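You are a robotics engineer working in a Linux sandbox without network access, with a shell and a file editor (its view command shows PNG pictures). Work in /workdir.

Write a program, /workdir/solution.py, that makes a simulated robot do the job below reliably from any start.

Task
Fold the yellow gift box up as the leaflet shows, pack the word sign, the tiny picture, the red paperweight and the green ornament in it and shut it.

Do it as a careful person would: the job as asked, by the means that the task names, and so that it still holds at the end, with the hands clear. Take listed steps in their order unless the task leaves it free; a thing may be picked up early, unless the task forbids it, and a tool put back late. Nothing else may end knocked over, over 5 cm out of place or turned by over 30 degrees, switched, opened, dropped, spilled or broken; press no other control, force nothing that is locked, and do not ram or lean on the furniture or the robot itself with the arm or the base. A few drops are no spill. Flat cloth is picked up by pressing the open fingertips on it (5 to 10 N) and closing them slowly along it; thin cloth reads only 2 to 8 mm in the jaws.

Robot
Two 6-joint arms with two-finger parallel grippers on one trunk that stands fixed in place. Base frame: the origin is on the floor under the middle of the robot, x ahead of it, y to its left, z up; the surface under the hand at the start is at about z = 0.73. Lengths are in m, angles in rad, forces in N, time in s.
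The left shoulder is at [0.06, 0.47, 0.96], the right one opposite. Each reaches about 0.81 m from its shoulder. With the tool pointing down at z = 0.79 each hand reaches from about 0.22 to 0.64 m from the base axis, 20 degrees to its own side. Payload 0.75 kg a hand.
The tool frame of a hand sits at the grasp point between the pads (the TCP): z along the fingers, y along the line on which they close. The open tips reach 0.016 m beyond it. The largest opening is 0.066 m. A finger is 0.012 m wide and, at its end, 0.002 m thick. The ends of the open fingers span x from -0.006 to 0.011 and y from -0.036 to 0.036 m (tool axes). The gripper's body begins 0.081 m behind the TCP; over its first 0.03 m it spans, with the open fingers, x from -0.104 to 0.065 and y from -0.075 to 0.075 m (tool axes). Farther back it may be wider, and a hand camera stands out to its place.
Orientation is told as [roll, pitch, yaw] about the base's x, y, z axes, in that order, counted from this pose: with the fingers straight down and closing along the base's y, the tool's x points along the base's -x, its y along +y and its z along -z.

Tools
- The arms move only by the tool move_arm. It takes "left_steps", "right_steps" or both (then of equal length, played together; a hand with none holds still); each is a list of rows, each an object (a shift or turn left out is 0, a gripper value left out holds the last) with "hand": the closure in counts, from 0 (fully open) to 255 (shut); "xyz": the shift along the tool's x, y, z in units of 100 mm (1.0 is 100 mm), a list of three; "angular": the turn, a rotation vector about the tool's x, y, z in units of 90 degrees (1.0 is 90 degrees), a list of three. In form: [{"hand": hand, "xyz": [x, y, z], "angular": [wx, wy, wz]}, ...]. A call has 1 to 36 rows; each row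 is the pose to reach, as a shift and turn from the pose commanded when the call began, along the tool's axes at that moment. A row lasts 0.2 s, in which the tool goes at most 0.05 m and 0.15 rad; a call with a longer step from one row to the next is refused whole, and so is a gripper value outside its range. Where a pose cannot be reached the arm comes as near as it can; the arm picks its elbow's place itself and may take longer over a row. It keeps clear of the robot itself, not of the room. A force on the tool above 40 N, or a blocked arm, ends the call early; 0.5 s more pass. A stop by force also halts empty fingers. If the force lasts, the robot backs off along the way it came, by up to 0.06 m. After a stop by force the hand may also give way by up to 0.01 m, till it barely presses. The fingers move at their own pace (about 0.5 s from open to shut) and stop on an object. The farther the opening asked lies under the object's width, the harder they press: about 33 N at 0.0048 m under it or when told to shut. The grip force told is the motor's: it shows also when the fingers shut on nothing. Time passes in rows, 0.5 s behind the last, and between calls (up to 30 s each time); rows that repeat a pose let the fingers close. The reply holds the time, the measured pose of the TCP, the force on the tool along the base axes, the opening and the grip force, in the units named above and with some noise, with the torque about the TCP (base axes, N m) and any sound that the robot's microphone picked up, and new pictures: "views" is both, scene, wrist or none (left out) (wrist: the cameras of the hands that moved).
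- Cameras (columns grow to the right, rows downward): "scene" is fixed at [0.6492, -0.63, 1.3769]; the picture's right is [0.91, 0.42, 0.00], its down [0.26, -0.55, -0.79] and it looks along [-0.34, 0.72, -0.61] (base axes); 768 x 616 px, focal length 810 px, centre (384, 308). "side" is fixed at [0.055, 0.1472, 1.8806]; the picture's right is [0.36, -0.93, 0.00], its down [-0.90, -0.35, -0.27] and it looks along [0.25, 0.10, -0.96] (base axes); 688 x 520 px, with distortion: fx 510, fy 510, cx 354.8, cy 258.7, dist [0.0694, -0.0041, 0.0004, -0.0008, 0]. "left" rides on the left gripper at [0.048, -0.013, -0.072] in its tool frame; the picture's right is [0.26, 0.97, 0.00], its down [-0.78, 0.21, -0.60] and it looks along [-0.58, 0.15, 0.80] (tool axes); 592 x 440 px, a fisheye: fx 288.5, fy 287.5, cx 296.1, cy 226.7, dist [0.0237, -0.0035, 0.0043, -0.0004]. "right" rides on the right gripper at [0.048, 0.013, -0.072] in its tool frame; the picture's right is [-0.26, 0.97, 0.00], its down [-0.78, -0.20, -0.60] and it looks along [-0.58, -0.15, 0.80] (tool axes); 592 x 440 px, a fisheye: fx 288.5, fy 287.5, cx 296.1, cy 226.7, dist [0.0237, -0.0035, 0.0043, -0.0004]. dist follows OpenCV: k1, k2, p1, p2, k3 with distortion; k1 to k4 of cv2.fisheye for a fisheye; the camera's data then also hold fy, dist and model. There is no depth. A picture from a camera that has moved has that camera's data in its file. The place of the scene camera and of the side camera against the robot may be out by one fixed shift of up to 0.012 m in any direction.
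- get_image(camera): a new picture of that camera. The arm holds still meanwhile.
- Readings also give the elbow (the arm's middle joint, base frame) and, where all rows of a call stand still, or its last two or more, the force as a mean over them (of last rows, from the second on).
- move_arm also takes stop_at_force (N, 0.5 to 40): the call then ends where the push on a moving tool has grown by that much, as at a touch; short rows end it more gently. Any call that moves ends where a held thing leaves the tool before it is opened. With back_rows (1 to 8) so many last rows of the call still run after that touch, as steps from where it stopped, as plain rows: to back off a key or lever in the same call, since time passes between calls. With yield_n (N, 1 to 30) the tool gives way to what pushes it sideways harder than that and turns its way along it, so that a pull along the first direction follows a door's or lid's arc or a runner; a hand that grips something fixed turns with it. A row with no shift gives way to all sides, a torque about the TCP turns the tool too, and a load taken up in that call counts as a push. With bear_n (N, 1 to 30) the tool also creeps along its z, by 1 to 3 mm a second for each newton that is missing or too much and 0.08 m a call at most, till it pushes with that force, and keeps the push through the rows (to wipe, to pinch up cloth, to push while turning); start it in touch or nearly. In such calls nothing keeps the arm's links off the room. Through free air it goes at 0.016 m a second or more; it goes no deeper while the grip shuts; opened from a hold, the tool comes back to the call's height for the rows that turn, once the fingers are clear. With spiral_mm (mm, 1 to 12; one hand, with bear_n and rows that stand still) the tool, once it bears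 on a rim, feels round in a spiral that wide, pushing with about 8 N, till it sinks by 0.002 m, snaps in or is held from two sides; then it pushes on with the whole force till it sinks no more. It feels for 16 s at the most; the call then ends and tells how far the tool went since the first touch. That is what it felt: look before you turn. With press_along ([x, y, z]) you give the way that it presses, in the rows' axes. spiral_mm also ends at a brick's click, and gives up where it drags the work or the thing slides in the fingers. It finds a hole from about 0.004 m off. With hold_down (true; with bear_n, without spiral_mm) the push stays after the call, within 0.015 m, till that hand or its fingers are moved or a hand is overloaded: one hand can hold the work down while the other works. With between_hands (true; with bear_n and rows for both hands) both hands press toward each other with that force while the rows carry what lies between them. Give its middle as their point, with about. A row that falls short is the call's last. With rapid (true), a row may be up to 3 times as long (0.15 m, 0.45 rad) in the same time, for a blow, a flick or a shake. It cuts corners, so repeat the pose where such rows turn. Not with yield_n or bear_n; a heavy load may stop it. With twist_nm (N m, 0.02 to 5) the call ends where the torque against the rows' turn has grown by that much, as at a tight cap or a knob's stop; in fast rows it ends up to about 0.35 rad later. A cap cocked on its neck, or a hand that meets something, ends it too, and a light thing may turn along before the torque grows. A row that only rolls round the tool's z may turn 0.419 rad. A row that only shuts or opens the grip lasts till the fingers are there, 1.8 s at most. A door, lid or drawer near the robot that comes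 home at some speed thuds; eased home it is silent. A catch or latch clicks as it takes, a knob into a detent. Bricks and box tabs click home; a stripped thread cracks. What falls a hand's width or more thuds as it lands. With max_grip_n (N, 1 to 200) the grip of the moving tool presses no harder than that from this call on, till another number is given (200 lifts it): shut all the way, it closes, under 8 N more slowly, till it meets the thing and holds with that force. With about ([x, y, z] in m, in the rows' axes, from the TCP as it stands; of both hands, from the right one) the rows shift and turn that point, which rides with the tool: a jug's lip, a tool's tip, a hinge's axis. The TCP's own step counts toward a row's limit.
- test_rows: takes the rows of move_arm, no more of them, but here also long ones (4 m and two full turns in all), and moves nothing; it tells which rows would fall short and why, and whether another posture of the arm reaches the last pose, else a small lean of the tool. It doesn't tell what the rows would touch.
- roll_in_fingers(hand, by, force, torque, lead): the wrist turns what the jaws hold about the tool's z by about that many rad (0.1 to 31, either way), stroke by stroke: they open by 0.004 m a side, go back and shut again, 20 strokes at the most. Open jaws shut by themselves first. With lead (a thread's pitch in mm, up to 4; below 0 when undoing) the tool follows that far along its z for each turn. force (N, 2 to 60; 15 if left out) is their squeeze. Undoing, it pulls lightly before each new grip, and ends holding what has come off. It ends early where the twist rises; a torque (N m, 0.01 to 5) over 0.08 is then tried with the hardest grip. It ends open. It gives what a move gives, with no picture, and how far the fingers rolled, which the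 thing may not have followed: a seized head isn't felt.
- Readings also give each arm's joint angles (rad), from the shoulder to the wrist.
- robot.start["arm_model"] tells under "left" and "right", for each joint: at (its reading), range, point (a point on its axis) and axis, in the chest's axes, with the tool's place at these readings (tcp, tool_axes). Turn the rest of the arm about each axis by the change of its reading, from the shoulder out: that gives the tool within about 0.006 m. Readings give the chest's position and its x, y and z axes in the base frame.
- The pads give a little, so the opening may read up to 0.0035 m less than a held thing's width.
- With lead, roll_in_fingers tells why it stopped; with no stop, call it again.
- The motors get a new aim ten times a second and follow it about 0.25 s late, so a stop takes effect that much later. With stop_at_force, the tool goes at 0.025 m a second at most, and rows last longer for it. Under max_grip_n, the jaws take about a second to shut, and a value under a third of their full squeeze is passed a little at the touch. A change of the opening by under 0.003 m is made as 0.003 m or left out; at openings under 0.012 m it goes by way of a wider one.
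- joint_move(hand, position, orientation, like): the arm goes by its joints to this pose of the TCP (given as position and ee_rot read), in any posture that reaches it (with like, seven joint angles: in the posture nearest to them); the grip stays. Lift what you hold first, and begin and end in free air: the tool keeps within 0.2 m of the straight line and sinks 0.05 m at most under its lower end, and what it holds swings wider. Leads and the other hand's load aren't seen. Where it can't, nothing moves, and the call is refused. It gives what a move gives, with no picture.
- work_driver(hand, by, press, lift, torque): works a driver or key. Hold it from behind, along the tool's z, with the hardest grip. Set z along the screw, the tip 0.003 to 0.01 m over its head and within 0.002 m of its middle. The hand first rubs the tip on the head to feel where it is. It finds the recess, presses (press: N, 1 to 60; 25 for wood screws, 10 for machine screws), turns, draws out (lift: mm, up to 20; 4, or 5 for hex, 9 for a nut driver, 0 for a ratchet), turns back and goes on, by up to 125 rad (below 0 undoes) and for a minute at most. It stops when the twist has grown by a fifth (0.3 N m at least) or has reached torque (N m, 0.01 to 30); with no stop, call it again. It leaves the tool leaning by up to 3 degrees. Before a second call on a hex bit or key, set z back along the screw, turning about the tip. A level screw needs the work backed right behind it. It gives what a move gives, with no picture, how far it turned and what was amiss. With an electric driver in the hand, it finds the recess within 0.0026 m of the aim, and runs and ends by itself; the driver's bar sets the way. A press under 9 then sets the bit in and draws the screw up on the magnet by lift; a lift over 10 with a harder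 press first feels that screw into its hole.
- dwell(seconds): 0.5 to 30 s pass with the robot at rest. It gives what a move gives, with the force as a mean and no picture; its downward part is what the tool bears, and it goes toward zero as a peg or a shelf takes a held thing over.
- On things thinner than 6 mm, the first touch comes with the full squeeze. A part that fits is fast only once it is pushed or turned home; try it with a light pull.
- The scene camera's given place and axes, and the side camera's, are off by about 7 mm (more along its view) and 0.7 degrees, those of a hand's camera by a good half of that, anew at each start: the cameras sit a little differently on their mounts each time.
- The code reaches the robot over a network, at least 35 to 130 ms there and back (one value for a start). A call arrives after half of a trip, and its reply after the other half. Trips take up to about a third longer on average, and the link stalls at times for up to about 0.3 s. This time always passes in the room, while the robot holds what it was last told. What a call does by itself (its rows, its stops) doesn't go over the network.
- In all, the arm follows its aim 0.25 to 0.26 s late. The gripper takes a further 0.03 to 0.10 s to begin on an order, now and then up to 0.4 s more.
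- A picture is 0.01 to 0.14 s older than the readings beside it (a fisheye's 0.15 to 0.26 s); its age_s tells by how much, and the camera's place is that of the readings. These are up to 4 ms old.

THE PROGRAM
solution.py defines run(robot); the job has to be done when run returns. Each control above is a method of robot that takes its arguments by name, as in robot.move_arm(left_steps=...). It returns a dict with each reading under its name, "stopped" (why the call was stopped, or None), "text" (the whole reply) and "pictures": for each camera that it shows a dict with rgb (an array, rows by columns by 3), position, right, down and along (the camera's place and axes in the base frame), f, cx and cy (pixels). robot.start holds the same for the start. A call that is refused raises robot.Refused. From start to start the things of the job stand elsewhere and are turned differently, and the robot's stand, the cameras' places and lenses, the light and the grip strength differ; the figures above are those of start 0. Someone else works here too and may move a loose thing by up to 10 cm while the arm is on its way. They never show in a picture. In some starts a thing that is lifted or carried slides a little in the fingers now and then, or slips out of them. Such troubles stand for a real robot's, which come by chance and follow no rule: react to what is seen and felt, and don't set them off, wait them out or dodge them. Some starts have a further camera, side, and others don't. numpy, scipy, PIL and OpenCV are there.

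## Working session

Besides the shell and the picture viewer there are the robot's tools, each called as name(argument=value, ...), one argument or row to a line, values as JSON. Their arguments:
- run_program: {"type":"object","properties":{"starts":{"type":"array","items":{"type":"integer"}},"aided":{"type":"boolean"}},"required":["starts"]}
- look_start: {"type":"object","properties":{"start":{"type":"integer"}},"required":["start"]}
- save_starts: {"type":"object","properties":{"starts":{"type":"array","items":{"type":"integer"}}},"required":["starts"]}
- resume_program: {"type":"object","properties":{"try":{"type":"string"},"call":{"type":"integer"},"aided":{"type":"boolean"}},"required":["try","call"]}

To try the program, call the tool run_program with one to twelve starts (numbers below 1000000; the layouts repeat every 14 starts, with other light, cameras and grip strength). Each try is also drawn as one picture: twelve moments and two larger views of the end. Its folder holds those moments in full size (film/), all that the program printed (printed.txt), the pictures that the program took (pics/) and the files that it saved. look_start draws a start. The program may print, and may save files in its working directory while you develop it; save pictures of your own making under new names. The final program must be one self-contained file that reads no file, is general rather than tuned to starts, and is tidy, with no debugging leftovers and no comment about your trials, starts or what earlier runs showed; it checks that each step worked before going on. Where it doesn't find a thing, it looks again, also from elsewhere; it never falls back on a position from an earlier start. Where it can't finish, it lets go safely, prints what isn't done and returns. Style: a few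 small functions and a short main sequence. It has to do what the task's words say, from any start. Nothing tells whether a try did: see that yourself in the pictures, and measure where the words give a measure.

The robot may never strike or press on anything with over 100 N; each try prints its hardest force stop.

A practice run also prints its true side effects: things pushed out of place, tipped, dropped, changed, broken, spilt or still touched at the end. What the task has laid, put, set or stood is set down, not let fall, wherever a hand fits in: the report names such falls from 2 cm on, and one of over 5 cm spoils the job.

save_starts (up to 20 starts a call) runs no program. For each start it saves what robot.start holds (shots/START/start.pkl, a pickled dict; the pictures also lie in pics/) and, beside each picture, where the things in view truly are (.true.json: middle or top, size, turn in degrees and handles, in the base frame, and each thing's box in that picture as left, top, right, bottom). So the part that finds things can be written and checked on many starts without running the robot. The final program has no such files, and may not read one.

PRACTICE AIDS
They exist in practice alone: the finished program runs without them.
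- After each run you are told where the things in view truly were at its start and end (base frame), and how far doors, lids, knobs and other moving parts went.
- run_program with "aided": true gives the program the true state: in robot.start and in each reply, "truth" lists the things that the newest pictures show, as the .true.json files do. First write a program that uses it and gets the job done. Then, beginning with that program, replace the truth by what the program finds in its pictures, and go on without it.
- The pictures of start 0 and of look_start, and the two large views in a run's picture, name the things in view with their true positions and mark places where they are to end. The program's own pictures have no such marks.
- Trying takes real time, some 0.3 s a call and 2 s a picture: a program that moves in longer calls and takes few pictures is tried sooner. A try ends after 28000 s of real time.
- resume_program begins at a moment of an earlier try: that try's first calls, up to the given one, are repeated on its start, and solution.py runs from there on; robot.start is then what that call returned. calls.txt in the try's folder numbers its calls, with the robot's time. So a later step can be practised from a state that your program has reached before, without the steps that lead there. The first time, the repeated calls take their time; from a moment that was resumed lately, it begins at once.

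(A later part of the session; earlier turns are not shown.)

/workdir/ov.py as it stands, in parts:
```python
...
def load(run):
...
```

```bash
cd /workdir && cat see.py track.py
```

```text
from rig import *
from scipy.spatial import cKDTree
X,Y,Z=np.eye(3)
CARD = 3.0
def mirrored(half): return half + [(-x, y) for x, y in half[::-1]]
def make_panels():
    """name: (parent, a point of the crease, the way the panel extends, outline), flat, in mm."""
    panels = {
        'base': (None, None, None, mirrored([(85.5, -70.6), (85.5, 70.6)])),
        'front': ('base', (0, -70.6), -Y, mirrored([(85.5, -70.6), (85.5, -109.5)])),
        'top': ('front', (0, -109.5), -Y, mirrored([(82.5, -109.5), (82.3, -116.4)])),
        'inner': ('top', (0, -116.4), -Y, mirrored([(82.3, -116.4), (81.3, -154.9), (65.5, -154.9), (63, -157.4), (31.5, -157.4), (29, -154.9)])),
        'back': ('base', (0, 70.6), Y, mirrored([(85.5, 70.6), (85.5, 109.7)])),
        'lid': ('back', (0, 109.7), Y, mirrored([(81.2, 109.7), (81.2, 241)])),
        'tuck': ('lid', (0, 241), Y, mirrored([(76.2, 241), (65.3, 273)]))}
    for s in (-1, 1):
        for name, parent, point, way, outline in (
                ('side', 'base', (85.5, 0), X, [(85.5, -67.2), (125, -67.2), (125, 67.2), (85.5, 67.2)]),
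                ('front ear', ('side', s), (0, -67.2), -Y, [(88.5, -67.2), (88.5, -117.9), (113.6, -117.9), (123, -97), (123, -67.2)]),
                ('back ear', ('side', s), (0, 67.2), Y, [(88.5, 67.2), (88.5, 114.4), (113.2, 114.4), (123, 94), (123, 67.2)]),
                ('wing', 'lid', (81.2, 0), X, [(81.2, 115), (90.8, 118.5), (100.1, 128.2), (107.1, 139.4), (112.5, 151.5), (112.5, 223.4), (81.2, 235.7)])):
            panels[name, s] = (parent, (s * point[0], point[1]), way * (s, 1, 1), [(s * x, y) for x, y in outline])
    return panels
PANELS = make_panels()
def rim(outline, step=4.0):
    """Points along an outline on both faces of the card, and the outline's direction there."""
    A = np.array(outline, float); points = []; ways = []
    for a, b in zip(A, np.roll(A, -1, 0)):
        n = int(np.ceil(norm(b - a) / step)); points += [a + (b - a) * (i + 0.5) / n for i in range(n)]; ways += [unit(b - a)] * n
    n = len(points)
    return np.c_[np.tile(points, (2, 1)), np.repeat([0, CARD], n)], np.c_[np.tile(ways, (2, 1)), np.zeros(2 * n)]
RIMS = {name: rim(panel[3]) for name, panel in PANELS.items()}
def folded(angles):
    """Where each panel is (mm, box frame) at these crease angles (degrees)."""
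    places = {'base': np.eye(4)}
    for name, (parent, point, way, _) in PANELS.items():
        if parent:
            R = turn(np.cross(way, Z), np.radians(angles.get(name, 0))); p = np.array([*point, CARD / 2])
            places[name] = places[parent] @ pose(p - R @ p, R)
    return places
def camera_pose(pic):
    u, _, v = np.linalg.svd(np.array([pic['right'], pic['down'], pic['along']]).T)
    return pose(pic['position'], u @ v)
def project(pic, C, P):
    x, y, z = np.moveaxis(apply(inv(C), P), -1, 0); k = pic.get('dist')
    if pic.get('model') == 'fisheye':
        r = np.hypot(x, y) + 1e-12; t = np.minimum(np.arctan2(r, z), 1.75); g = t * np.polyval([*k[::-1], 1], t * t) / r
        u, v = x * g, y * g
    else:
        u, v = x / np.maximum(z, 1e-3), y / np.maximum(z, 1e-3)
        if k is not None:
            r = np.minimum(u * u + v * v, 2); g = np.polyval([k[4], k[1], k[0], 1], r)
            u, v = u * g + 2 * k[2] * u * v + k[3] * (r + 2 * u * u), v * g + k[2] * (r + 2 * v * v) + 2 * k[3] * u * v
    return np.stack([pic['cx'] + pic['f'] * u, pic['cy'] + pic.get('fy', pic['f']) * v], -1)
def sample(image, uv, outside=0.0):
    return map_coordinates(image, [uv[..., 1], uv[..., 0]], order=1, cval=outside)
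class View:
    """A picture with its yellow card marked: kind is 1 on card, -1 off it and 0 where it is too dark to tell."""
    def __init__(self, pic, arm=None, reply=None):
        self.pic, self.arm, self.nominal = pic, arm, camera_pose(pic)
        if arm: self.q, self.held = arm.q.copy(), inv(read_pose(reply, arm.name)) @ self.nominal
        r, g, b = (gaussian_filter(pic['rgb'][..., i].astype(np.float32), 0.7) + 8 for i in range(3))
        yellow = np.log(g / b); warm = np.log(r / g); lit = g > 62; tint = yellow - warm
        bright = tint[g > 0.75 * np.percentile(g, 90)]
        wood = np.median(np.r_[0.1, bright[(bright > 0) & (bright < 0.27)]]); top = np.median(np.r_[0.6, bright[bright > wood + 0.12]])
        card = (tint > wood + np.clip(0.45 * (top - wood), 0.07, 0.22)) & (warm > -0.1)
        self.kind = np.where(card, 1.0, -1.0) * lit
        gy, gx = np.gradient(yellow); size = np.hypot(gx, gy)
        v, u = np.nonzero((size > 0.02) & lit); n = -np.c_[gx[v, u], gy[v, u]] / size[v, u, None]; p = np.c_[u, v]
        a, c, m = sample(size, p - n), sample(size, p + n), size[v, u]
        keep = (m >= a) & (m > c) & (sample(self.kind, p - 3 * n) > 0.9) & (sample(self.kind, p + 3 * n) < -0.9) & (sample(self.kind, p + 5 * n) < -0.9)
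        p = p + n * (0.5 * (a - c) / np.minimum(a - 2 * m + c, -1e-6))[:, None]
        self.edge, self.normal = p[keep][::3], n[keep][::3]
    def camera(self, offset=None, mount=None):
        if not self.arm: return self.nominal
        if offset is None: offset, mount = self.arm.offset, self.arm.mount
        return fk(self.arm.name, self.q + offset) @ twist(mount) @ self.held
class Box(Frame):
    def __init__(self, x, y, yaw, angles=()):
        super().__init__(x, y, yaw); self.angles = dict(angles)
    def rims(self, shift=0.0):
        places = folded(self.angles)
        return [self.point(apply(places[name], P + shift * ways)) for name, (P, ways) in RIMS.items()]
    def mask(self, view, C):
        mask = np.zeros(view.kind.shape, np.uint8)
        for P in self.rims():
            low, high = np.split(np.clip(project(view.pic, C, P) * 8, -3e4, 3e4).round().astype(np.int32), 2)
            for face in (low, high, *np.stack([low, high, np.roll(high, 1, 0), np.roll(low, 1, 0)], 1)):
                cv2.fillPoly(mask, [face], 1, shift=3)
        return mask.astype(np.float32)
    def silhouette(self, view, C):
        """Which rim points are on the box's outline in the view, where, and their outward normals."""
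        uv = project(view.pic, C, np.vstack(self.rims())); t = project(view.pic, C, np.vstack(self.rims(0.5))) - uv
        n = np.c_[t[:, 1], -t[:, 0]] / (norm(t, axis=1)[:, None] + 1e-9); mask = self.mask(view, C)
        a, b = sample(mask, uv + 2 * n, 1), sample(mask, uv - 2 * n, 1)
        index = np.nonzero(np.minimum(a, b) < 0.3)[0]; index = index[np.abs(a - b)[index] > 0.5]
        return index, uv[index], (n * np.sign(b - a)[:, None])[index]
def fit(box, views, creases=(), arms=(), slack=(0.01, 0.05), radii=(24, 12, 6, 3, 2)):
    """Fits the box's place, these creases and these arms' errors to the card's edges. Gives the box and the share of edges explained."""
    sigma = np.r_[slack[0], slack[0], slack[1], [15] * len(creases), ([0.01, 0.02, 0.02, 0.04, 0.04, 0.04] + [0.004] * 3 + [0.007] * 3) * len(arms)]
    mean = np.r_[box.x, box.y, box.yaw, [box.angles.get(c, 0) for c in creases], np.zeros(12 * len(arms))]
    x = np.r_[np.zeros(3 + len(creases)), np.ravel([(a.offset, a.mount) for a in arms])] / sigma
    def unpack(x):
        p = mean + x * sigma; errors = dict(zip(arms, p[3 + len(creases):].reshape(-1, 2, 6)))
        return Box(*p[:3], {**box.angles, **dict(zip(creases, p[3:]))}), errors, [v.camera(*errors.get(v.arm, ())) for v in views]
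    for radius in radii:
        now, _, cameras = unpack(x); pairs = []
        for view, C in zip(views, cameras):
            index, uv, n = now.silhouette(view, C); reach = 2.5 * radius + 8
            if len(index) and len(view.edge):
                d, k = cKDTree(np.c_[uv, n * reach]).query(np.c_[view.edge, view.normal * reach]); ok = d < reach
                pairs.append((index[k[ok]], view.edge[ok], n[k[ok]]))
            else: pairs.append((index[:0], uv[:0], n[:0]))
        def misses(x):
            now, _, cameras = unpack(x); P = np.vstack(now.rims())
            return np.concatenate([((project(v.pic, C, P[i]) - e) * n).sum(1) for v, C, (i, e, n) in zip(views, cameras, pairs)])
        for _ in range(3):
            r = misses(x); J = np.array([misses(x + 1e-3 * d) - r for d in np.eye(len(x))]).T / 1e-3
            w = 1 / (1 + (2 * r / radius) ** 2) / (1.5 * radius) ** 2
            x = x - np.linalg.solve(J.T @ (J * w[:, None]) + np.eye(len(x)), J.T @ (w * r) + x)
    found, errors, _ = unpack(x)
    for arm in arms: arm.offset, arm.mount = errors[arm]
    found.edges = int((np.abs(misses(x)) < 1.5).sum()); found.share = found.edges / max(1, len(misses(x))); found.rms=np.median(np.abs(misses(x)))
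    return found
def find_blank(views, near=None):
    """The place of the flat blank that best covers the card seen on the table."""
    cell = 0.005; x, y = np.meshgrid(np.arange(-0.1, 0.95, cell), np.arange(-0.6, 0.75, cell), indexing='ij')
    ground = np.stack([x, y, np.full_like(x, TABLE)], -1)
    seen = sum(sample(v.kind, project(v.pic, v.camera(), ground)) for v in views).astype(np.float32)
    best = (-np.inf,)
    for yaw in np.radians(np.arange(-180, 180, 3)) if near is None else near.yaw + np.radians(np.arange(-15, 16, 1.5)):
        shape = np.zeros((131, 131), np.uint8)
        for panel in PANELS.values():
            cv2.fillPoly(shape, [((np.array(panel[3]) @ rz(yaw)[:2, :2].T / 1000 / cell + 65)[:, ::-1] * 8).round().astype(np.int32)], 1, shift=3)
        score = cv2.filter2D(seen, -1, shape.astype(np.float32), borderType=cv2.BORDER_CONSTANT); i = np.unravel_index(score.argmax(), score.shape)
        best = max(best, (score[i] / shape.sum(), x[i], y[i], yaw))
    return Box(*best[1:]), best[0]
from see import *
def make_edges(step=4.0):
    """Points along all edges of the flat card, on both faces: panel, place, direction, way into the panel, crease."""
    rows = []
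    for name, (parent, _, _, outline) in PANELS.items():
        A = np.array(outline, float); spin = np.sign(cv2.contourArea(A.astype(np.float32), True))
        for a, b in zip(A, np.roll(A, -1, 0)):
            n = int(np.ceil(norm(b - a) / step)); t = np.r_[unit(b - a), 0]
            for p in np.linspace(a, b, 2 * n + 1)[1::2]:
                joins = [k for k, v in PANELS.items() if k != name and cv2.pointPolygonTest(np.float32(v[3]), tuple(p), True) > -0.2]
                crease = joins and (name if joins[0] == parent else joins[0])
                rows += [(NAMES.index(name), (*p, z), t, spin * np.cross(Z, t), NAMES.index(crease) if joins else -1) for z in (0, CARD)]
    return [np.array(column) for column in zip(*rows)]
NAMES = list(PANELS)
OWNER, FLAT, ALONG, INWARD, CREASE = make_edges()
def panel_mask(outline):
    return cv2.fillPoly(np.zeros((600, 600), np.uint8), [((np.array(outline) + 300) * 8).round().astype(np.int32)], 1, shift=3)
SHAPES = [cv2.erode(panel_mask(p[3]), np.ones((2, 2), np.uint8)) for p in PANELS.values()]
def edge_points(box, shift=0.0):
    places = np.array(list(folded(box.angles).values()))[OWNER]; bend = np.r_[[box.angles.get(n, 0) for n in NAMES], 0][CREASE]
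    P = FLAT + shift * ALONG + INWARD * (FLAT[:, 2] / 2 * np.tan(np.radians(np.clip(bend, 0, 120)) / 2))[:, None]
    return box.point(np.einsum('nij,nj->ni', places[:, :3, :3], P) + places[:, :3, 3]), (CREASE < 0) | (bend > 25)
def in_sight(box, eye, P):
    seen = np.ones(len(P), bool); P = apply(inv(box.T), P) * 1000; eye = apply(inv(box.T), eye) * 1000
    for M, shape in zip(folded(box.angles).values(), SHAPES):
        e, Q = apply(inv(M), eye), apply(inv(M), P); t = (CARD / 2 - Q[:, 2]) / (e[2] - Q[:, 2] + 1e-9)
        u, v = np.clip(Q[:, :2] + t[:, None] * (e[:2] - Q[:, :2]) + 300.5, 0, 599).astype(int).T
        seen &= ~((t > 0) & (t < 1) & (shape[v, u] > 0))
    return seen
def prepare(view, arms=()):
    C = view.camera(); hidden = np.zeros(view.kind.shape, np.uint8)
    for arm in arms:
        P = hull(arm, arm.q + arm.offset, arm.opening); n = len(FINGER)
        for part in [P[:n], P[n:2 * n]] + ([] if arm is view.arm else [P[2 * n:2 * n + len(PALM)], P[2 * n + len(PALM):]]):
            part = part[apply(inv(C), part)[:, 2] > 0.005]
            if len(part): cv2.fillConvexPoly(hidden, cv2.convexHull(np.clip(project(view.pic, C, part), -3e3, 3e3).astype(np.int32)), 1)
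    view.open = 1.0 - cv2.dilate(hidden, np.ones((13, 13), np.uint8))
    L = np.log(gaussian_filter(view.pic['rgb'].astype(np.float32), (0.8, 0.8, 0)) + 20)
    gate = cv2.dilate((view.kind > 0).astype(np.uint8), np.ones((11, 11), np.uint8)) * view.open
    view.slopes = [np.array(np.gradient(F)[::-1]) * gate for F in (L[..., 1] / 0.025, (L[..., 1] - L[..., 2]) / 0.02)]
def evidence(view, uv, n, reach):
    """How much each place along the normals looks like an edge, from 0 to 1."""
    p = uv[:, None] + np.arange(-reach, reach + 1)[:, None] * n[:, None]
    size = np.sqrt(sum((sample(gx, p) * n[:, :1] + sample(gy, p) * n[:, 1:]) ** 2 for gx, gy in view.slopes))
    return (size / np.hypot(1, maximum_filter1d(size, 7))) ** 2
from scipy.ndimage import maximum_filter1d, gaussian_filter1d
def visible(box, view):
    C = view.camera(); P, real = edge_points(box); uv = project(view.pic, C, P); t = project(view.pic, C, edge_points(box, 1.0)[0]) - uv
    index = np.nonzero(real & in_sight(box, C[:3, 3], P) & (sample(view.open, uv) > 0.5) & (norm(t, axis=1) > 0.15))[0]
    return index, uv[index], (np.c_[t[:, 1], -t[:, 0]] / (norm(t, axis=1)[:, None] + 1e-9))[index]
def track(box, views, creases=(), slack=(0.012, 0.05, 12), rounds=(1, 0.5, 0.15)):
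    """The box's place and these crease angles that put its edges best on those in the views."""
    sigma = np.r_[slack[0], slack[0], slack[1], [slack[2]] * len(creases)]; random = np.random.default_rng(0)
    mean = np.r_[box.x, box.y, box.yaw, [box.angles.get(c, 0) for c in creases]]; x = np.zeros(len(sigma))
    def made(x): p = mean + x * sigma; return Box(*p[:3], {**box.angles, **dict(zip(creases, p[3:]))})
    for spread in rounds:
        moved = [edge_points(made(x + 0.02 * d))[0] for d in np.eye(len(x))]; J = []; E = []; reach = int(8 + 50 * spread)
        for view in views:
            index, uv, n = visible(made(x), view); E.append(evidence(view, uv, n, reach))
            J.append(np.array([((project(view.pic, view.camera(), P[index]) - uv) * n).sum(1) / 0.02 for P in moved]))
        J, E = np.hstack(J), np.vstack(E); centre, cover = np.zeros(len(x)), np.eye(len(x)) * spread ** 2
        for blur in np.geomspace(max(5 * spread, 1), 0.7, 7):
            steps = random.multivariate_normal(centre, cover, 600); F = np.pad(gaussian_filter1d(E, blur), ((0, 0), (1, 1)))
            score = F[np.arange(len(F)), np.clip(steps @ J + reach + 1.5, 0, 2 * reach + 2).astype(int)].sum(1) - 2 / blur * ((x + steps) ** 2).sum(1)
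            best = steps[np.argsort(-score)[:40]]; centre, cover = best.mean(0), np.cov(best.T) * 1.3 + 1e-6 * np.eye(len(x))
        x = x + centre
    found = made(x); E = np.concatenate([evidence(v, *visible(found, v)[1:], 4)[:, 3:6].max(1) for v in views]); found.share, found.edges = E.mean(), len(E)
    return found
```

```bash
cd /workdir && cat dev.py dry.py calls.py solution.py ov.py mont.py scan.py t1.py; ls runs | tail -20; ls runs/062_start1 runs/062_start1/pics | head -60; nproc; free -g
```

```text
import pickle, copy, traceback
from rig import *
from scipy.spatial import cKDTree
from see import *
def _box(x,y,z,d=8):
    g=np.stack(np.meshgrid(*[np.linspace(a,b,max(2,int((b-a)/d)+1)) for a,b in (x,y,z)]),-1).reshape(-1,3); return g
BODY=np.vstack([_box((-22,18),(-77,77),(-100,-75)),_box((-40,22),(-32,32),(-215,-100),12),_box((-120,-40),(-23,23),(-140,-96),11),_box((18,65),(-22,22),(-95,-70),11)])
def cloud(name,q,opening):
    T,P,A=chain(name,q); F=[]
    for z in np.arange(16,-76,-6):
        t=min(1,(16-z)/64); F+=[(x*(6+21*t),s*(opening/2+y),z) for x in(-1,0,1) for s in(-1,1) for y in(4*t,2+26*t)]
    return apply(T,np.vstack([F,BODY])/1e3),np.linspace(P[2],P[3],20)
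def clear(a,b):
    (A,fa),(B,fb)=a,b; t=cKDTree(A)
    return 1e3*min(t.query(B)[0].min(),t.query(fb)[0].min()-.035,cKDTree(B).query(fa)[0].min()-.035,cKDTree(fa).query(fb)[0].min()-.07)
class Dev(Rig):
    def __init__(s,robot,run=None):
        super().__init__(robot); s.log=[]; s.truth={}; s.pics=[]; s.mem={}
        if run:
            L=pickle.load(open('/workdir/runs/%s/log.pkl'%run,'rb')); t=robot.start['time']
            k=max(i for i in range(len(L)) if abs(L[i]['time']-t)<=min(abs(l['time']-t) for l in L)+1e-6); s.log=L[:k+1]; print('restored',k,L[k]['time'],t,L[k].get('tag'))
            for a in s.arms: a.__dict__.update(L[k]['arms'][a.name])
            s.truth=L[k]['truth']; s.mem=L[k]['mem']; s.est=s.mem['box']
        else: s.note(robot.start)
    def note(s,r,tag=None):
        s.mem['box']=getattr(s,'est',None)
        for t in r.get('truth',[]): s.truth[t['name'].replace('yellow gift box ','')]=t
        s.log.append(dict(time=r.get('time',s.reply['time']),arms={a.name:dict(a.__dict__) for a in s.arms},truth=dict(s.truth),mem=copy.deepcopy(s.mem),tag=tag))
        if r.get('pictures'): s.pics.append(dict(s.log[-1],pictures=r['pictures'],reply={k:v for k,v in s.reply.items() if k not in('pictures','text','truth')},now=r.get('truth')))
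    def mark(s,tag): s.mem['box']=getattr(s,'est',None); s.log.append(dict(s.log[-1],arms={a.name:dict(a.__dict__) for a in s.arms},mem=copy.deepcopy(s.mem),tag=tag)); print('== %s at %.1f s'%(tag,s.log[-1]['time']))
    def take(s,r):
        super().take(r); s.note(r)
        extra=[l for l in r['text'].split('\n') if not l.strip().startswith(('left_','right_','time','chest','left joints','right joints','stops so far','hardest press'))]
        if extra: print('   >> %.0fs'%r['time'],' | '.join(extra)[:260])
        return r
    def play(s,orders,**kw):
        N=max(map(len,orders.values())); m=1e9
        for i in list(range(0,N,3))+[N-1]:
            m=min(m,clear(*[cloud(a.name,(orders[a][min(i,len(orders[a])-1)]-a.load-a.sag if a in orders else a.q)+a.offset,a.opening) for a in s.arms]))
        if m<12: print('   !! hands within %.0f mm at %.0fs'%(m,s.reply['time']))
        for a,Q in orders.items():
            Q=np.array(Q)
            if np.abs(Q[:,4]).min()<.15 or (Q<LIMIT[:,0]).any() or (Q>LIMIT[:,1]).any(): print('   !! joints',a.name,Q.min(0),Q.max(0))
        return s.send(orders,**kw)
    def send(s,orders,**kw): return Rig.play(s,orders,**kw)
    def picture(s,camera):
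        r=s.robot.get_image(camera=camera); s.note(r); return r['pictures'][camera]
    def see(s,cam='scene'): s.picture(cam); return s.angles()
    def angles(s): return ' '.join('%s=%.0f'%(''.join(w[0] for w in k.split()).upper() if k!='lid' else 'LID',t['now']) for k,t in sorted(s.truth.items()) if abs(t.get('now',0))>.5 and not any(w in k for w in getattr(s,'hide',())))
    def box(s):
        t=s.truth['yellow gift box']; return Box(*t['centre'][:2],np.radians(t['yaw']))
    def info(s):
        t=s.truth['yellow gift box']; return '%s %s tilt %s'%(t['centre'],t['yaw'],t['tilt'])
    def save(s): pickle.dump(s.log,open('log.pkl','wb')); pickle.dump(s.pics,open('pics.pkl','wb'))
def drive(robot,main,run=None):
    g=Dev(robot,run)
    try: main(g)
    except Exception as e: print('FAILED',repr(e),[(f.name,f.lineno) for f in traceback.extract_tb(e.__traceback__)])
    finally: g.save()

class Dry(Dev):
    """Follows the orders perfectly, to check plans offline."""
    def __init__(s,run,tag):
        L=pickle.load(open('/workdir/runs/%s/log.pkl'%run,'rb')); l=[l for l in L if l['tag']==tag][0]
        st=pickle.load(open('/workdir/shots/1/start.pkl','rb')); s.left,s.right=s.arms=[Arm(n,st) for n in SIDE]; s.robot=None; s.reply=dict(time=0)
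        for a in s.arms: a.__dict__.update(l['arms'][a.name])
        s.truth=l['truth']; s.mem=l['mem']; s.est=s.mem['box']; s.log=[l]
    def send(s,orders,**kw):
        for a in orders: a.q=a.goal; a.opening=66*(1-a.grip/255)
        s.reply['time']+=1
    def picture(s,c): pass
    def wait(s,t): pass
import sys,re; from dev import *; import solution
run=re.search(r"main,'(\w+)'",open('solution.py').read()).group(1)
solution.main(Dry(run,sys.argv[1]))
import sys,pickle,re
run=sys.argv[1]; L=pickle.load(open('runs/%s/log.pkl'%run,'rb')); C=[l for l in open('runs/%s/calls.txt'%run)]
for l in L:
    if l['tag']:
        m=[c.strip()[:70] for c in C if re.search(r'\b%.1f\b'%l['time'],c) or re.search(r'\b%.1f\b'%(l['time']+.1),c)]
        print(l['tag'],round(l['time'],1),m)
import sys; sys.path.insert(0,'/workdir')
from dev import *; from ops import *
def run(robot): drive(robot,main,'058_start1')
def main(g):
    g.hide=['front','top','inner','ear','side']; box=g.est
    box=swing_lid(g,box); g.est=box; g.mark('raised'); box=lower_lid(g,box); g.est=box; g.mark('swung'); tuck_in(g,box)
from ops import *
import pickle, mont
def views(run):
    P=pickle.load(open('runs/%s/pics.pkl'%run,'rb')); st=pickle.load(open('shots/1/start.pkl','rb')); out=[]
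    for p in P:
        for cam,pic in p['pictures'].items():
            a=None
            if cam in SIDE: a=Arm(cam,st); a.__dict__.update(p['arms'][cam])
            v=View(pic,a,p['reply']); v.rec=p; v.cam=cam; out.append(v)
    return out
def draw(v,box,col=(255,0,0),im=None):
    im=v.pic['rgb'][:,:,::-1].copy() if im is None else im
    for P in box.rims():
        for q in np.split(project(v.pic,v.camera(),P),2)[1:]: cv2.polylines(im,[(q*8).round().astype(np.int32)],True,col,1,cv2.LINE_AA,3)
    return im
from track import *
def load(run):
    V=views(run); st=pickle.load(open('shots/1/start.pkl','rb'))
    for v in V:
        arms=[]
        for n in SIDE:
            if v.arm and v.arm.name==n: arms.append(v.arm)
            else: a=Arm(n,st); a.__dict__.update(v.rec['arms'][n]); arms.append(a)
        prepare(v,arms)
    return V
KEY={'back wall':'back','lid':'lid','lid flap':'tuck','front wall':'front','wall top':'top','inner wall':'inner'}
for s,w in ((-1,'left'),(1,'right')): KEY.update({w+' side':('side',s),w+' front ear':('front ear',s),w+' back ear':('back ear',s),w+' lid wing':('wing',s)})
def truth(v,off=(.006,.008,1)):
    T=v.rec['truth']; t=T['yellow gift box']
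    return Box(t['centre'][0]+off[0],t['centre'][1]+off[1],np.radians(t['yaw']+off[2]),{k:T[n]['now'] for n,k in KEY.items() if n in T})
def dots(v,box):
    im=v.pic['rgb'][:,:,::-1].copy(); im[v.open<.5]//=2
    for p in visible(box,v)[1]: cv2.circle(im,tuple((p*8).round().astype(int).tolist()),8,(255,0,0),-1,cv2.LINE_AA,3)
    return im
import cv2, numpy as np, sys
def mont(paths,out,cols=2,w=None,labels=None):
    ims=[cv2.imread(p) if isinstance(p,str) else p for p in paths]
    w=w or ims[0].shape[1]
    ims=[cv2.resize(i,(w,int(i.shape[0]*w/i.shape[1])),interpolation=cv2.INTER_AREA if w<i.shape[1] else cv2.INTER_CUBIC) for i in ims]
    h=max(i.shape[0] for i in ims)
    ims=[np.pad(i,((0,h-i.shape[0]),(0,0),(0,0))) for i in ims]
    for k,(i,p) in enumerate(zip(ims,paths)):
        t=labels[k] if labels else (p.split('/')[-1][:-4] if isinstance(p,str) else str(k))
        cv2.putText(i,t,(4,16),0,0.55,(0,0,255),2)
    while len(ims)%cols: ims.append(np.zeros_like(ims[0]))
    cv2.imwrite(out,np.vstack([np.hstack(ims[i:i+cols]) for i in range(0,len(ims),cols)]))
if __name__=='__main__':
    mont(sys.argv[3:],'pics/m.png',int(sys.argv[1]),int(sys.argv[2]))
import os; os.environ['OMP_NUM_THREADS']=os.environ['OPENBLAS_NUM_THREADS']='1'
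from off import *
import io,contextlib,multiprocessing,re
def score(f,*a):
    o=io.StringIO()
    try:
        with contextlib.redirect_stdout(o): f(*a)
        m=re.search(r'plan (\d+) (\w)',o.getvalue()); return '%2s%s'%(m.group(1),m.group(2))
    except Trouble: return ' --'
def scan(one,xs,ys,yaws):
    P=list(itertools.product(yaws,ys,xs))
    with multiprocessing.Pool() as p: R=dict(zip(P,p.map(one,P,1)))
    for a in yaws:
        print('yaw',a,'x',xs)
        for y in ys: print('  %.2f'%y,' | '.join(R[a,y,x] for x in xs))
from scan import *
def one(p):
    a,y,x=p; A={('side',-1):89,('side',1):89,'front':90,'top':90,'inner':90,'back':6,'lid':0}
    box=Box(x,y,np.radians(a),A); C=box.point([(sx*88,sy,0) for sx in(-1,1) for sy in (-73,73,245)]); u=(C[:,0]-C[:,1])/2**.5; v=(C[:,0]+C[:,1])/2**.5
    return score(plan_swing,g,box)+score(plan_tuck,g,box)+' u%.2f'%u.max()
scan(one,[.29,.31,.33],[.05,.07,.09],[-30,-38,-46])
043_start1
044_start1
045_start1
046_start1
047_start1
048_start1
049_start1
050_start1
051_start1
052_start1
053_start1
054_start1
055_start1
056_start1
057_start1
058_start1
059_start1
060_start1
061_start1
062_start1
runs/062_start1:
calls.txt
film
film.png
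log.pkl
pics
pics.pkl
printed.txt
solution.py

runs/062_start1/pics:
663_left.json
663_left.png
678_left.json
678_left.png
689_scene.json
689_scene.png
691_scene.json
691_scene.png
693_scene.json
693_scene.png
695_right.json
695_right.png
2
               total        used        free      shared  buff/cache   available
Mem:               3           0           3           0           0           3
Swap:              0           0           0
```

View /workdir/start0/pics/000_scene.png

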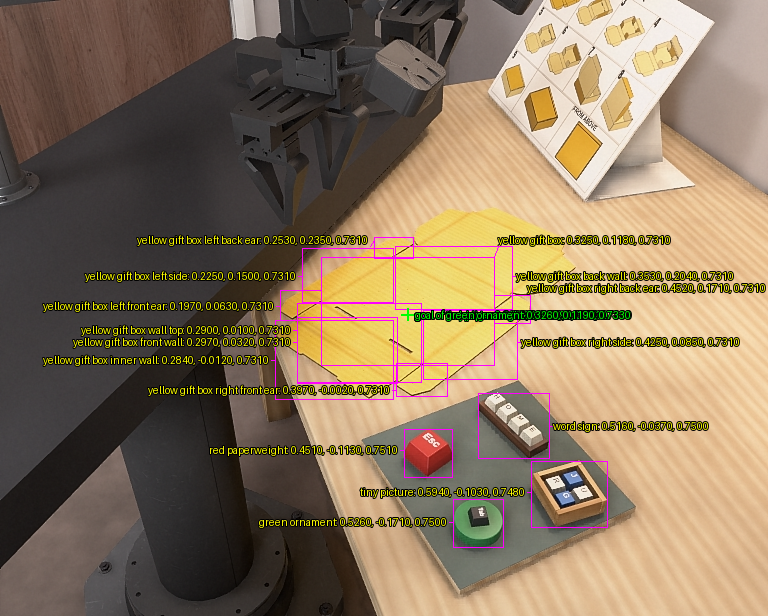

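```bash
cd /workdir && cat runs/062_start1/printed.txt | cut -c1-260; python3 mont.py 3 520 runs/062_start1/pics/678_left.png runs/062_start1/pics/689_scene.png runs/062_start1/pics/691_scene.png runs/062_start1/pics/693_scene.png runs/062_start1/pics/695_right.png runs/062_start1/pics/663_left.png
```

```text
restored 592 1541.9 1541.9 station
  plan 24 left (-40, 45, 0) hold ('front', (52, -97), 0, 1, 35)
  grip 8.7
  seen 0.3158 0.0778 -41.6 {'back': 5, 'lid': 1} (950 0.79) true [0.31, 0.072, 0.731] -43.0 tilt 0 BW=6 LLW=95 LID=-3 LF=73 RLW=103
  seen 0.3183 0.0780 -43.5 {'back': 45, 'lid': 4} (1063 0.81) true [0.313, 0.071, 0.731] -44.0 tilt 0 BW=47 LLW=95 LID=3 LF=73 RLW=103
== raised at 1614.0 s
  plan 8 left (45, 0, 0) hold (28, 20, 0)
BW=60 LLW=95 LID=4 LF=73 RLW=103 [0.315, 0.075, 0.77] -45.0 tilt 33
BW=92 LLW=95 LID=2 LF=73 RLW=102 [0.314, 0.067, 0.754] -47.0 tilt 19
BW=91 LLW=95 LID=3 LF=73 RLW=102 [0.291, 0.014, 0.771] -25.0 tilt 26
== swung at 1650.8 s
  plan 23 right (35, 6, 20) hold (45, 30, 0)
FAILED AssertionError() [('drive', 57), ('main', 6), ('tuck_in', 361)]
```

View /workdir/pics/m.png

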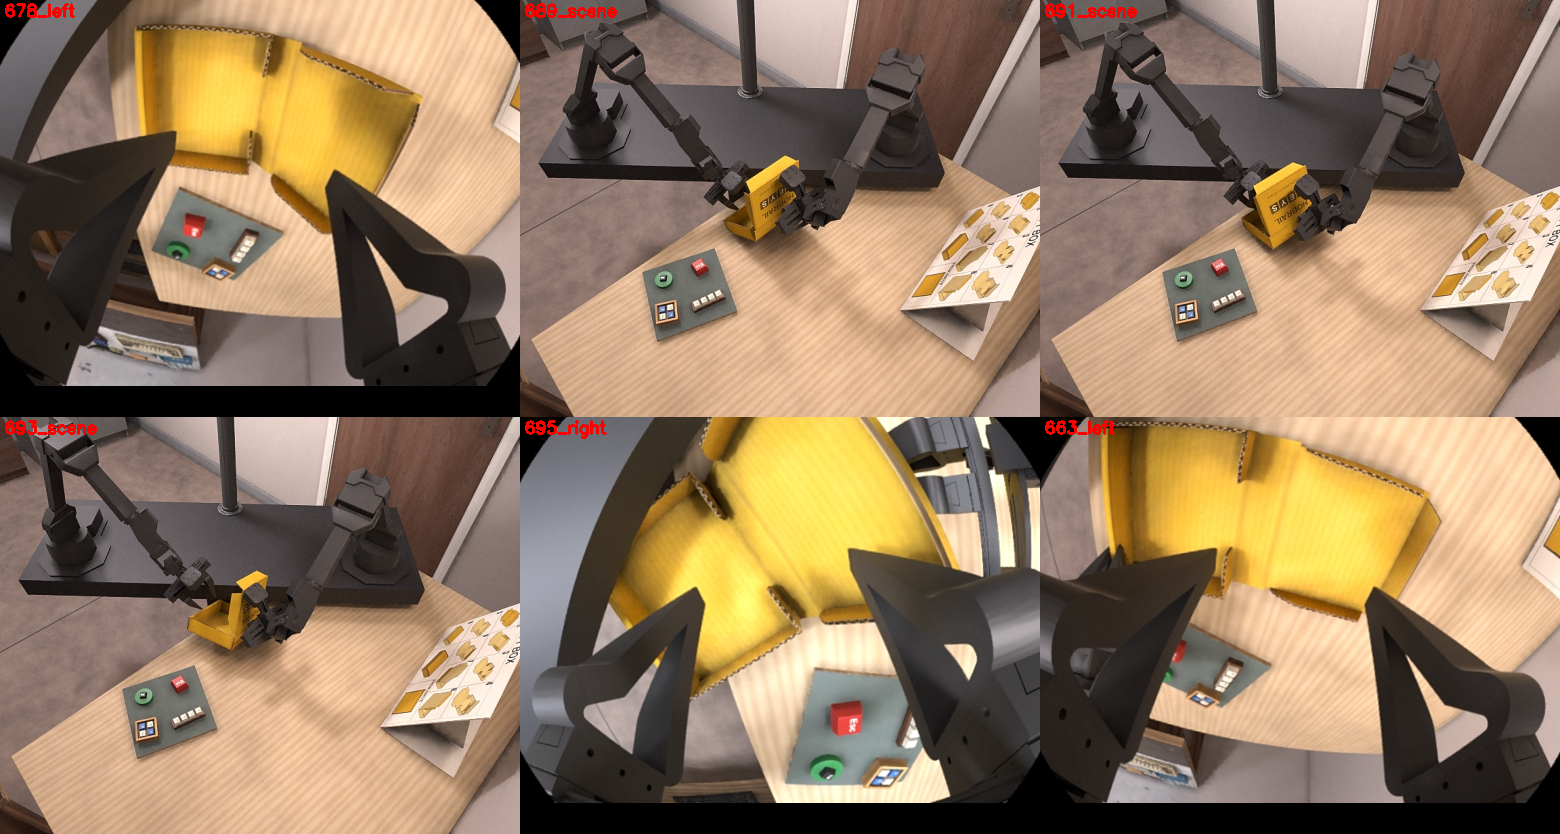

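```bash
cd /workdir && python3 - <<'E'
import pickle,json,glob
L=pickle.load(open('runs/058_start1/log.pkl','rb')); l=[l for l in L if l['tag']=='station'][0]
for k,t in l['truth'].items():
    if 'now' not in t: print(k,t)
print(l['mem']['box'].__dict__)
for n in range(14):
    T={}
    for f in sorted(glob.glob('shots/%d/pics/*.true.json'%n)):
        d=json.load(open(f)); d=d if isinstance(d,list) else d.get('things',d)
        for t in d: T[t['name']]=t
    print(n,[f.split('_')[-1][:-10] for f in sorted(glob.glob('shots/%d/pics/*.true.json'%n))][2:],' | '.join('%s %s %s'%(k.split()[-1][:5],T[k]['centre'][:2],T[k].get('yaw')) for k in ('yellow gift box','word sign','tiny picture','red paperweight','green ornament') if k in T))
E
```

```text
yellow gift box {'name': 'yellow gift box', 'centre': [0.312, 0.073, 0.731], 'size': [0.171, 0.141, 0.003], 'yaw': -43.0, 'tilt': 0, 'foot_top_z': [0.73, 0.733]}
word sign {'name': 'word sign', 'centre': [0.559, -0.056, 0.75], 'size': [0.084, 0.026, 0.022], 'yaw': -60.0, 'tilt': 0, 'foot_top_z': [0.739, 0.761]}
inside {'name': 'yellow gift box inside', 'top': [0.313, 0.074, 0.733], 'size': [0.144, 0.104], 'yaw': -43.0}
tiny picture {'name': 'tiny picture', 'centre': [0.596, -0.151, 0.748], 'size': [0.052, 0.052, 0.019], 'yaw': -74.0, 'tilt': 0, 'foot_top_z': [0.739, 0.758]}
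red paperweight {'name': 'red paperweight', 'centre': [0.466, -0.092, 0.751], 'size': [0.036, 0.036, 0.024], 'yaw': -52.0, 'tilt': 0, 'foot_top_z': [0.739, 0.763]}
green ornament {'name': 'green ornament', 'centre': [0.504, -0.179, 0.75], 'size': [0.046, 0.046, 0.022], 'yaw': -86.0, 'tilt': 0, 'foot_top_z': [0.739, 0.761]}
gift board {'name': 'gift board', 'centre': [0.53, -0.113, 0.734], 'size': [0.2, 0.2, 0.009], 'yaw': -66.0, 'tilt': 0, 'foot_top_z': [0.73, 0.739]}
{'x': 0.315, 'y': 0.08, 'yaw': np.float64(-0.7330382858376184), 'T': array([[ 0.743,  0.669,  0.   ,  0.315],
       [-0.669,  0.743,  0.   ,  0.08 ],
       [ 0.   ,  0.   ,  1.   ,  0.73 ],
       [ 0.   ,  0.   ,  0.   ,  1.   ]]), 'angles': {('side', -1): 89, ('side', 1): 89, 'front': 90, 'top': 90, 'inner': 90, ('front ear', -1): 85, ('front ear', 1): 85, ('back ear', -1): 85, ('back ear', 1): 85, 'back': 5, 'lid': 0, ('wing', -1): 95, ('wing', 1): 103, 'tuck': 73}}
0 ['scene', 'side'] box [0.325, 0.118] -18.0 | sign [0.516, -0.037] -32.0 | pictu [0.594, -0.103] -46.0 | paper [0.451, -0.113] -24.0 | ornam [0.526, -0.171] -58.0
1 ['scene', 'side'] box [0.292, 0.093] -47.0 | sign [0.559, -0.056] -60.0 | pictu [0.596, -0.151] -74.0 | paper [0.466, -0.092] -52.0 | ornam [0.504, -0.179] -86.0
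2 ['scene', 'side'] box [0.311, 0.103] -35.0 | sign [0.566, -0.016] -58.0 | pictu [0.607, -0.11] -72.0 | paper [0.474, -0.056] -50.0 | ornam [0.516, -0.141] -84.0
3 ['scene', 'side'] box [0.287, 0.104] -31.0 | sign [0.517, -0.06] -41.0 | pictu [0.584, -0.138] -55.0 | paper [0.441, -0.125] -33.0 | ornam [0.506, -0.194] -67.0
4 ['scene', 'side'] box [0.311, 0.161] -33.0 | sign [0.598, -0.034] -64.0 | pictu [0.629, -0.131] -78.0 | paper [0.503, -0.064] -56.0 | ornam [0.536, -0.153] -90.0
5 ['scene', 'side'] box [0.329, -0.023] -89.0 | sign [0.449, -0.223] -79.0 | pictu [0.452, -0.325] -93.0 | paper [0.349, -0.226] -71.0 | ornam [0.357, -0.321] -105.0
6 ['scene', 'side'] box [0.335, 0.173] -9.0 | sign [0.516, -0.043] -36.0 | pictu [0.588, -0.115] -50.0 | paper [0.445, -0.113] -28.0 | ornam [0.515, -0.177] -62.0
7 ['scene', 'side'] box [0.352, 0.197] -55.0 | sign [0.506, -0.021] -32.0 | pictu [0.583, -0.088] -46.0 | paper [0.44, -0.096] -24.0 | ornam [0.515, -0.155] -58.0
8 ['scene', 'side'] box [0.382, 0.159] -84.0 | sign [0.541, -0.05] -53.0 | pictu [0.589, -0.14] -67.0 | paper [0.453, -0.096] -45.0 | ornam [0.501, -0.178] -79.0
9 ['scene', 'side'] box [0.392, 0.174] -21.0 | sign [0.552, -0.026] -42.0 | pictu [0.616, -0.106] -56.0 | paper [0.474, -0.089] -34.0 | ornam [0.537, -0.16] -68.0
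10 ['scene', 'side'] box [0.384, 0.079] -34.0 | sign [0.606, -0.049] -56.0 | pictu [0.65, -0.141] -70.0 | paper [0.516, -0.092] -48.0 | ornam [0.561, -0.176] -82.0
11 ['scene', 'side'] box [0.377, 0.061] -60.0 | sign [0.537, -0.069] -48.0 | pictu [0.592, -0.154] -62.0 | paper [0.453, -0.123] -40.0 | ornam [0.508, -0.2] -74.0
12 ['scene', 'side'] box [0.383, 0.166] -31.0 | sign [0.507, -0.035] -30.0 | pictu [0.586, -0.099] -44.0 | paper [0.444, -0.113] -22.0 | ornam [0.521, -0.169] -56.0
13 ['scene', 'side'] box [0.362, 0.204] -74.0 | sign [0.504, -0.056] -33.0 | pictu [0.58, -0.123] -47.0 | paper [0.437, -0.131] -25.0 | ornam [0.511, -0.19] -59.0
```

```bash
cd /workdir && python3 mont.py 4 440 $(for n in 1 2 3 4 5 6 7 8 9 10 11 12; do echo shots/$n/pics/000_scene.png; done)
```

```text
(no output)
```

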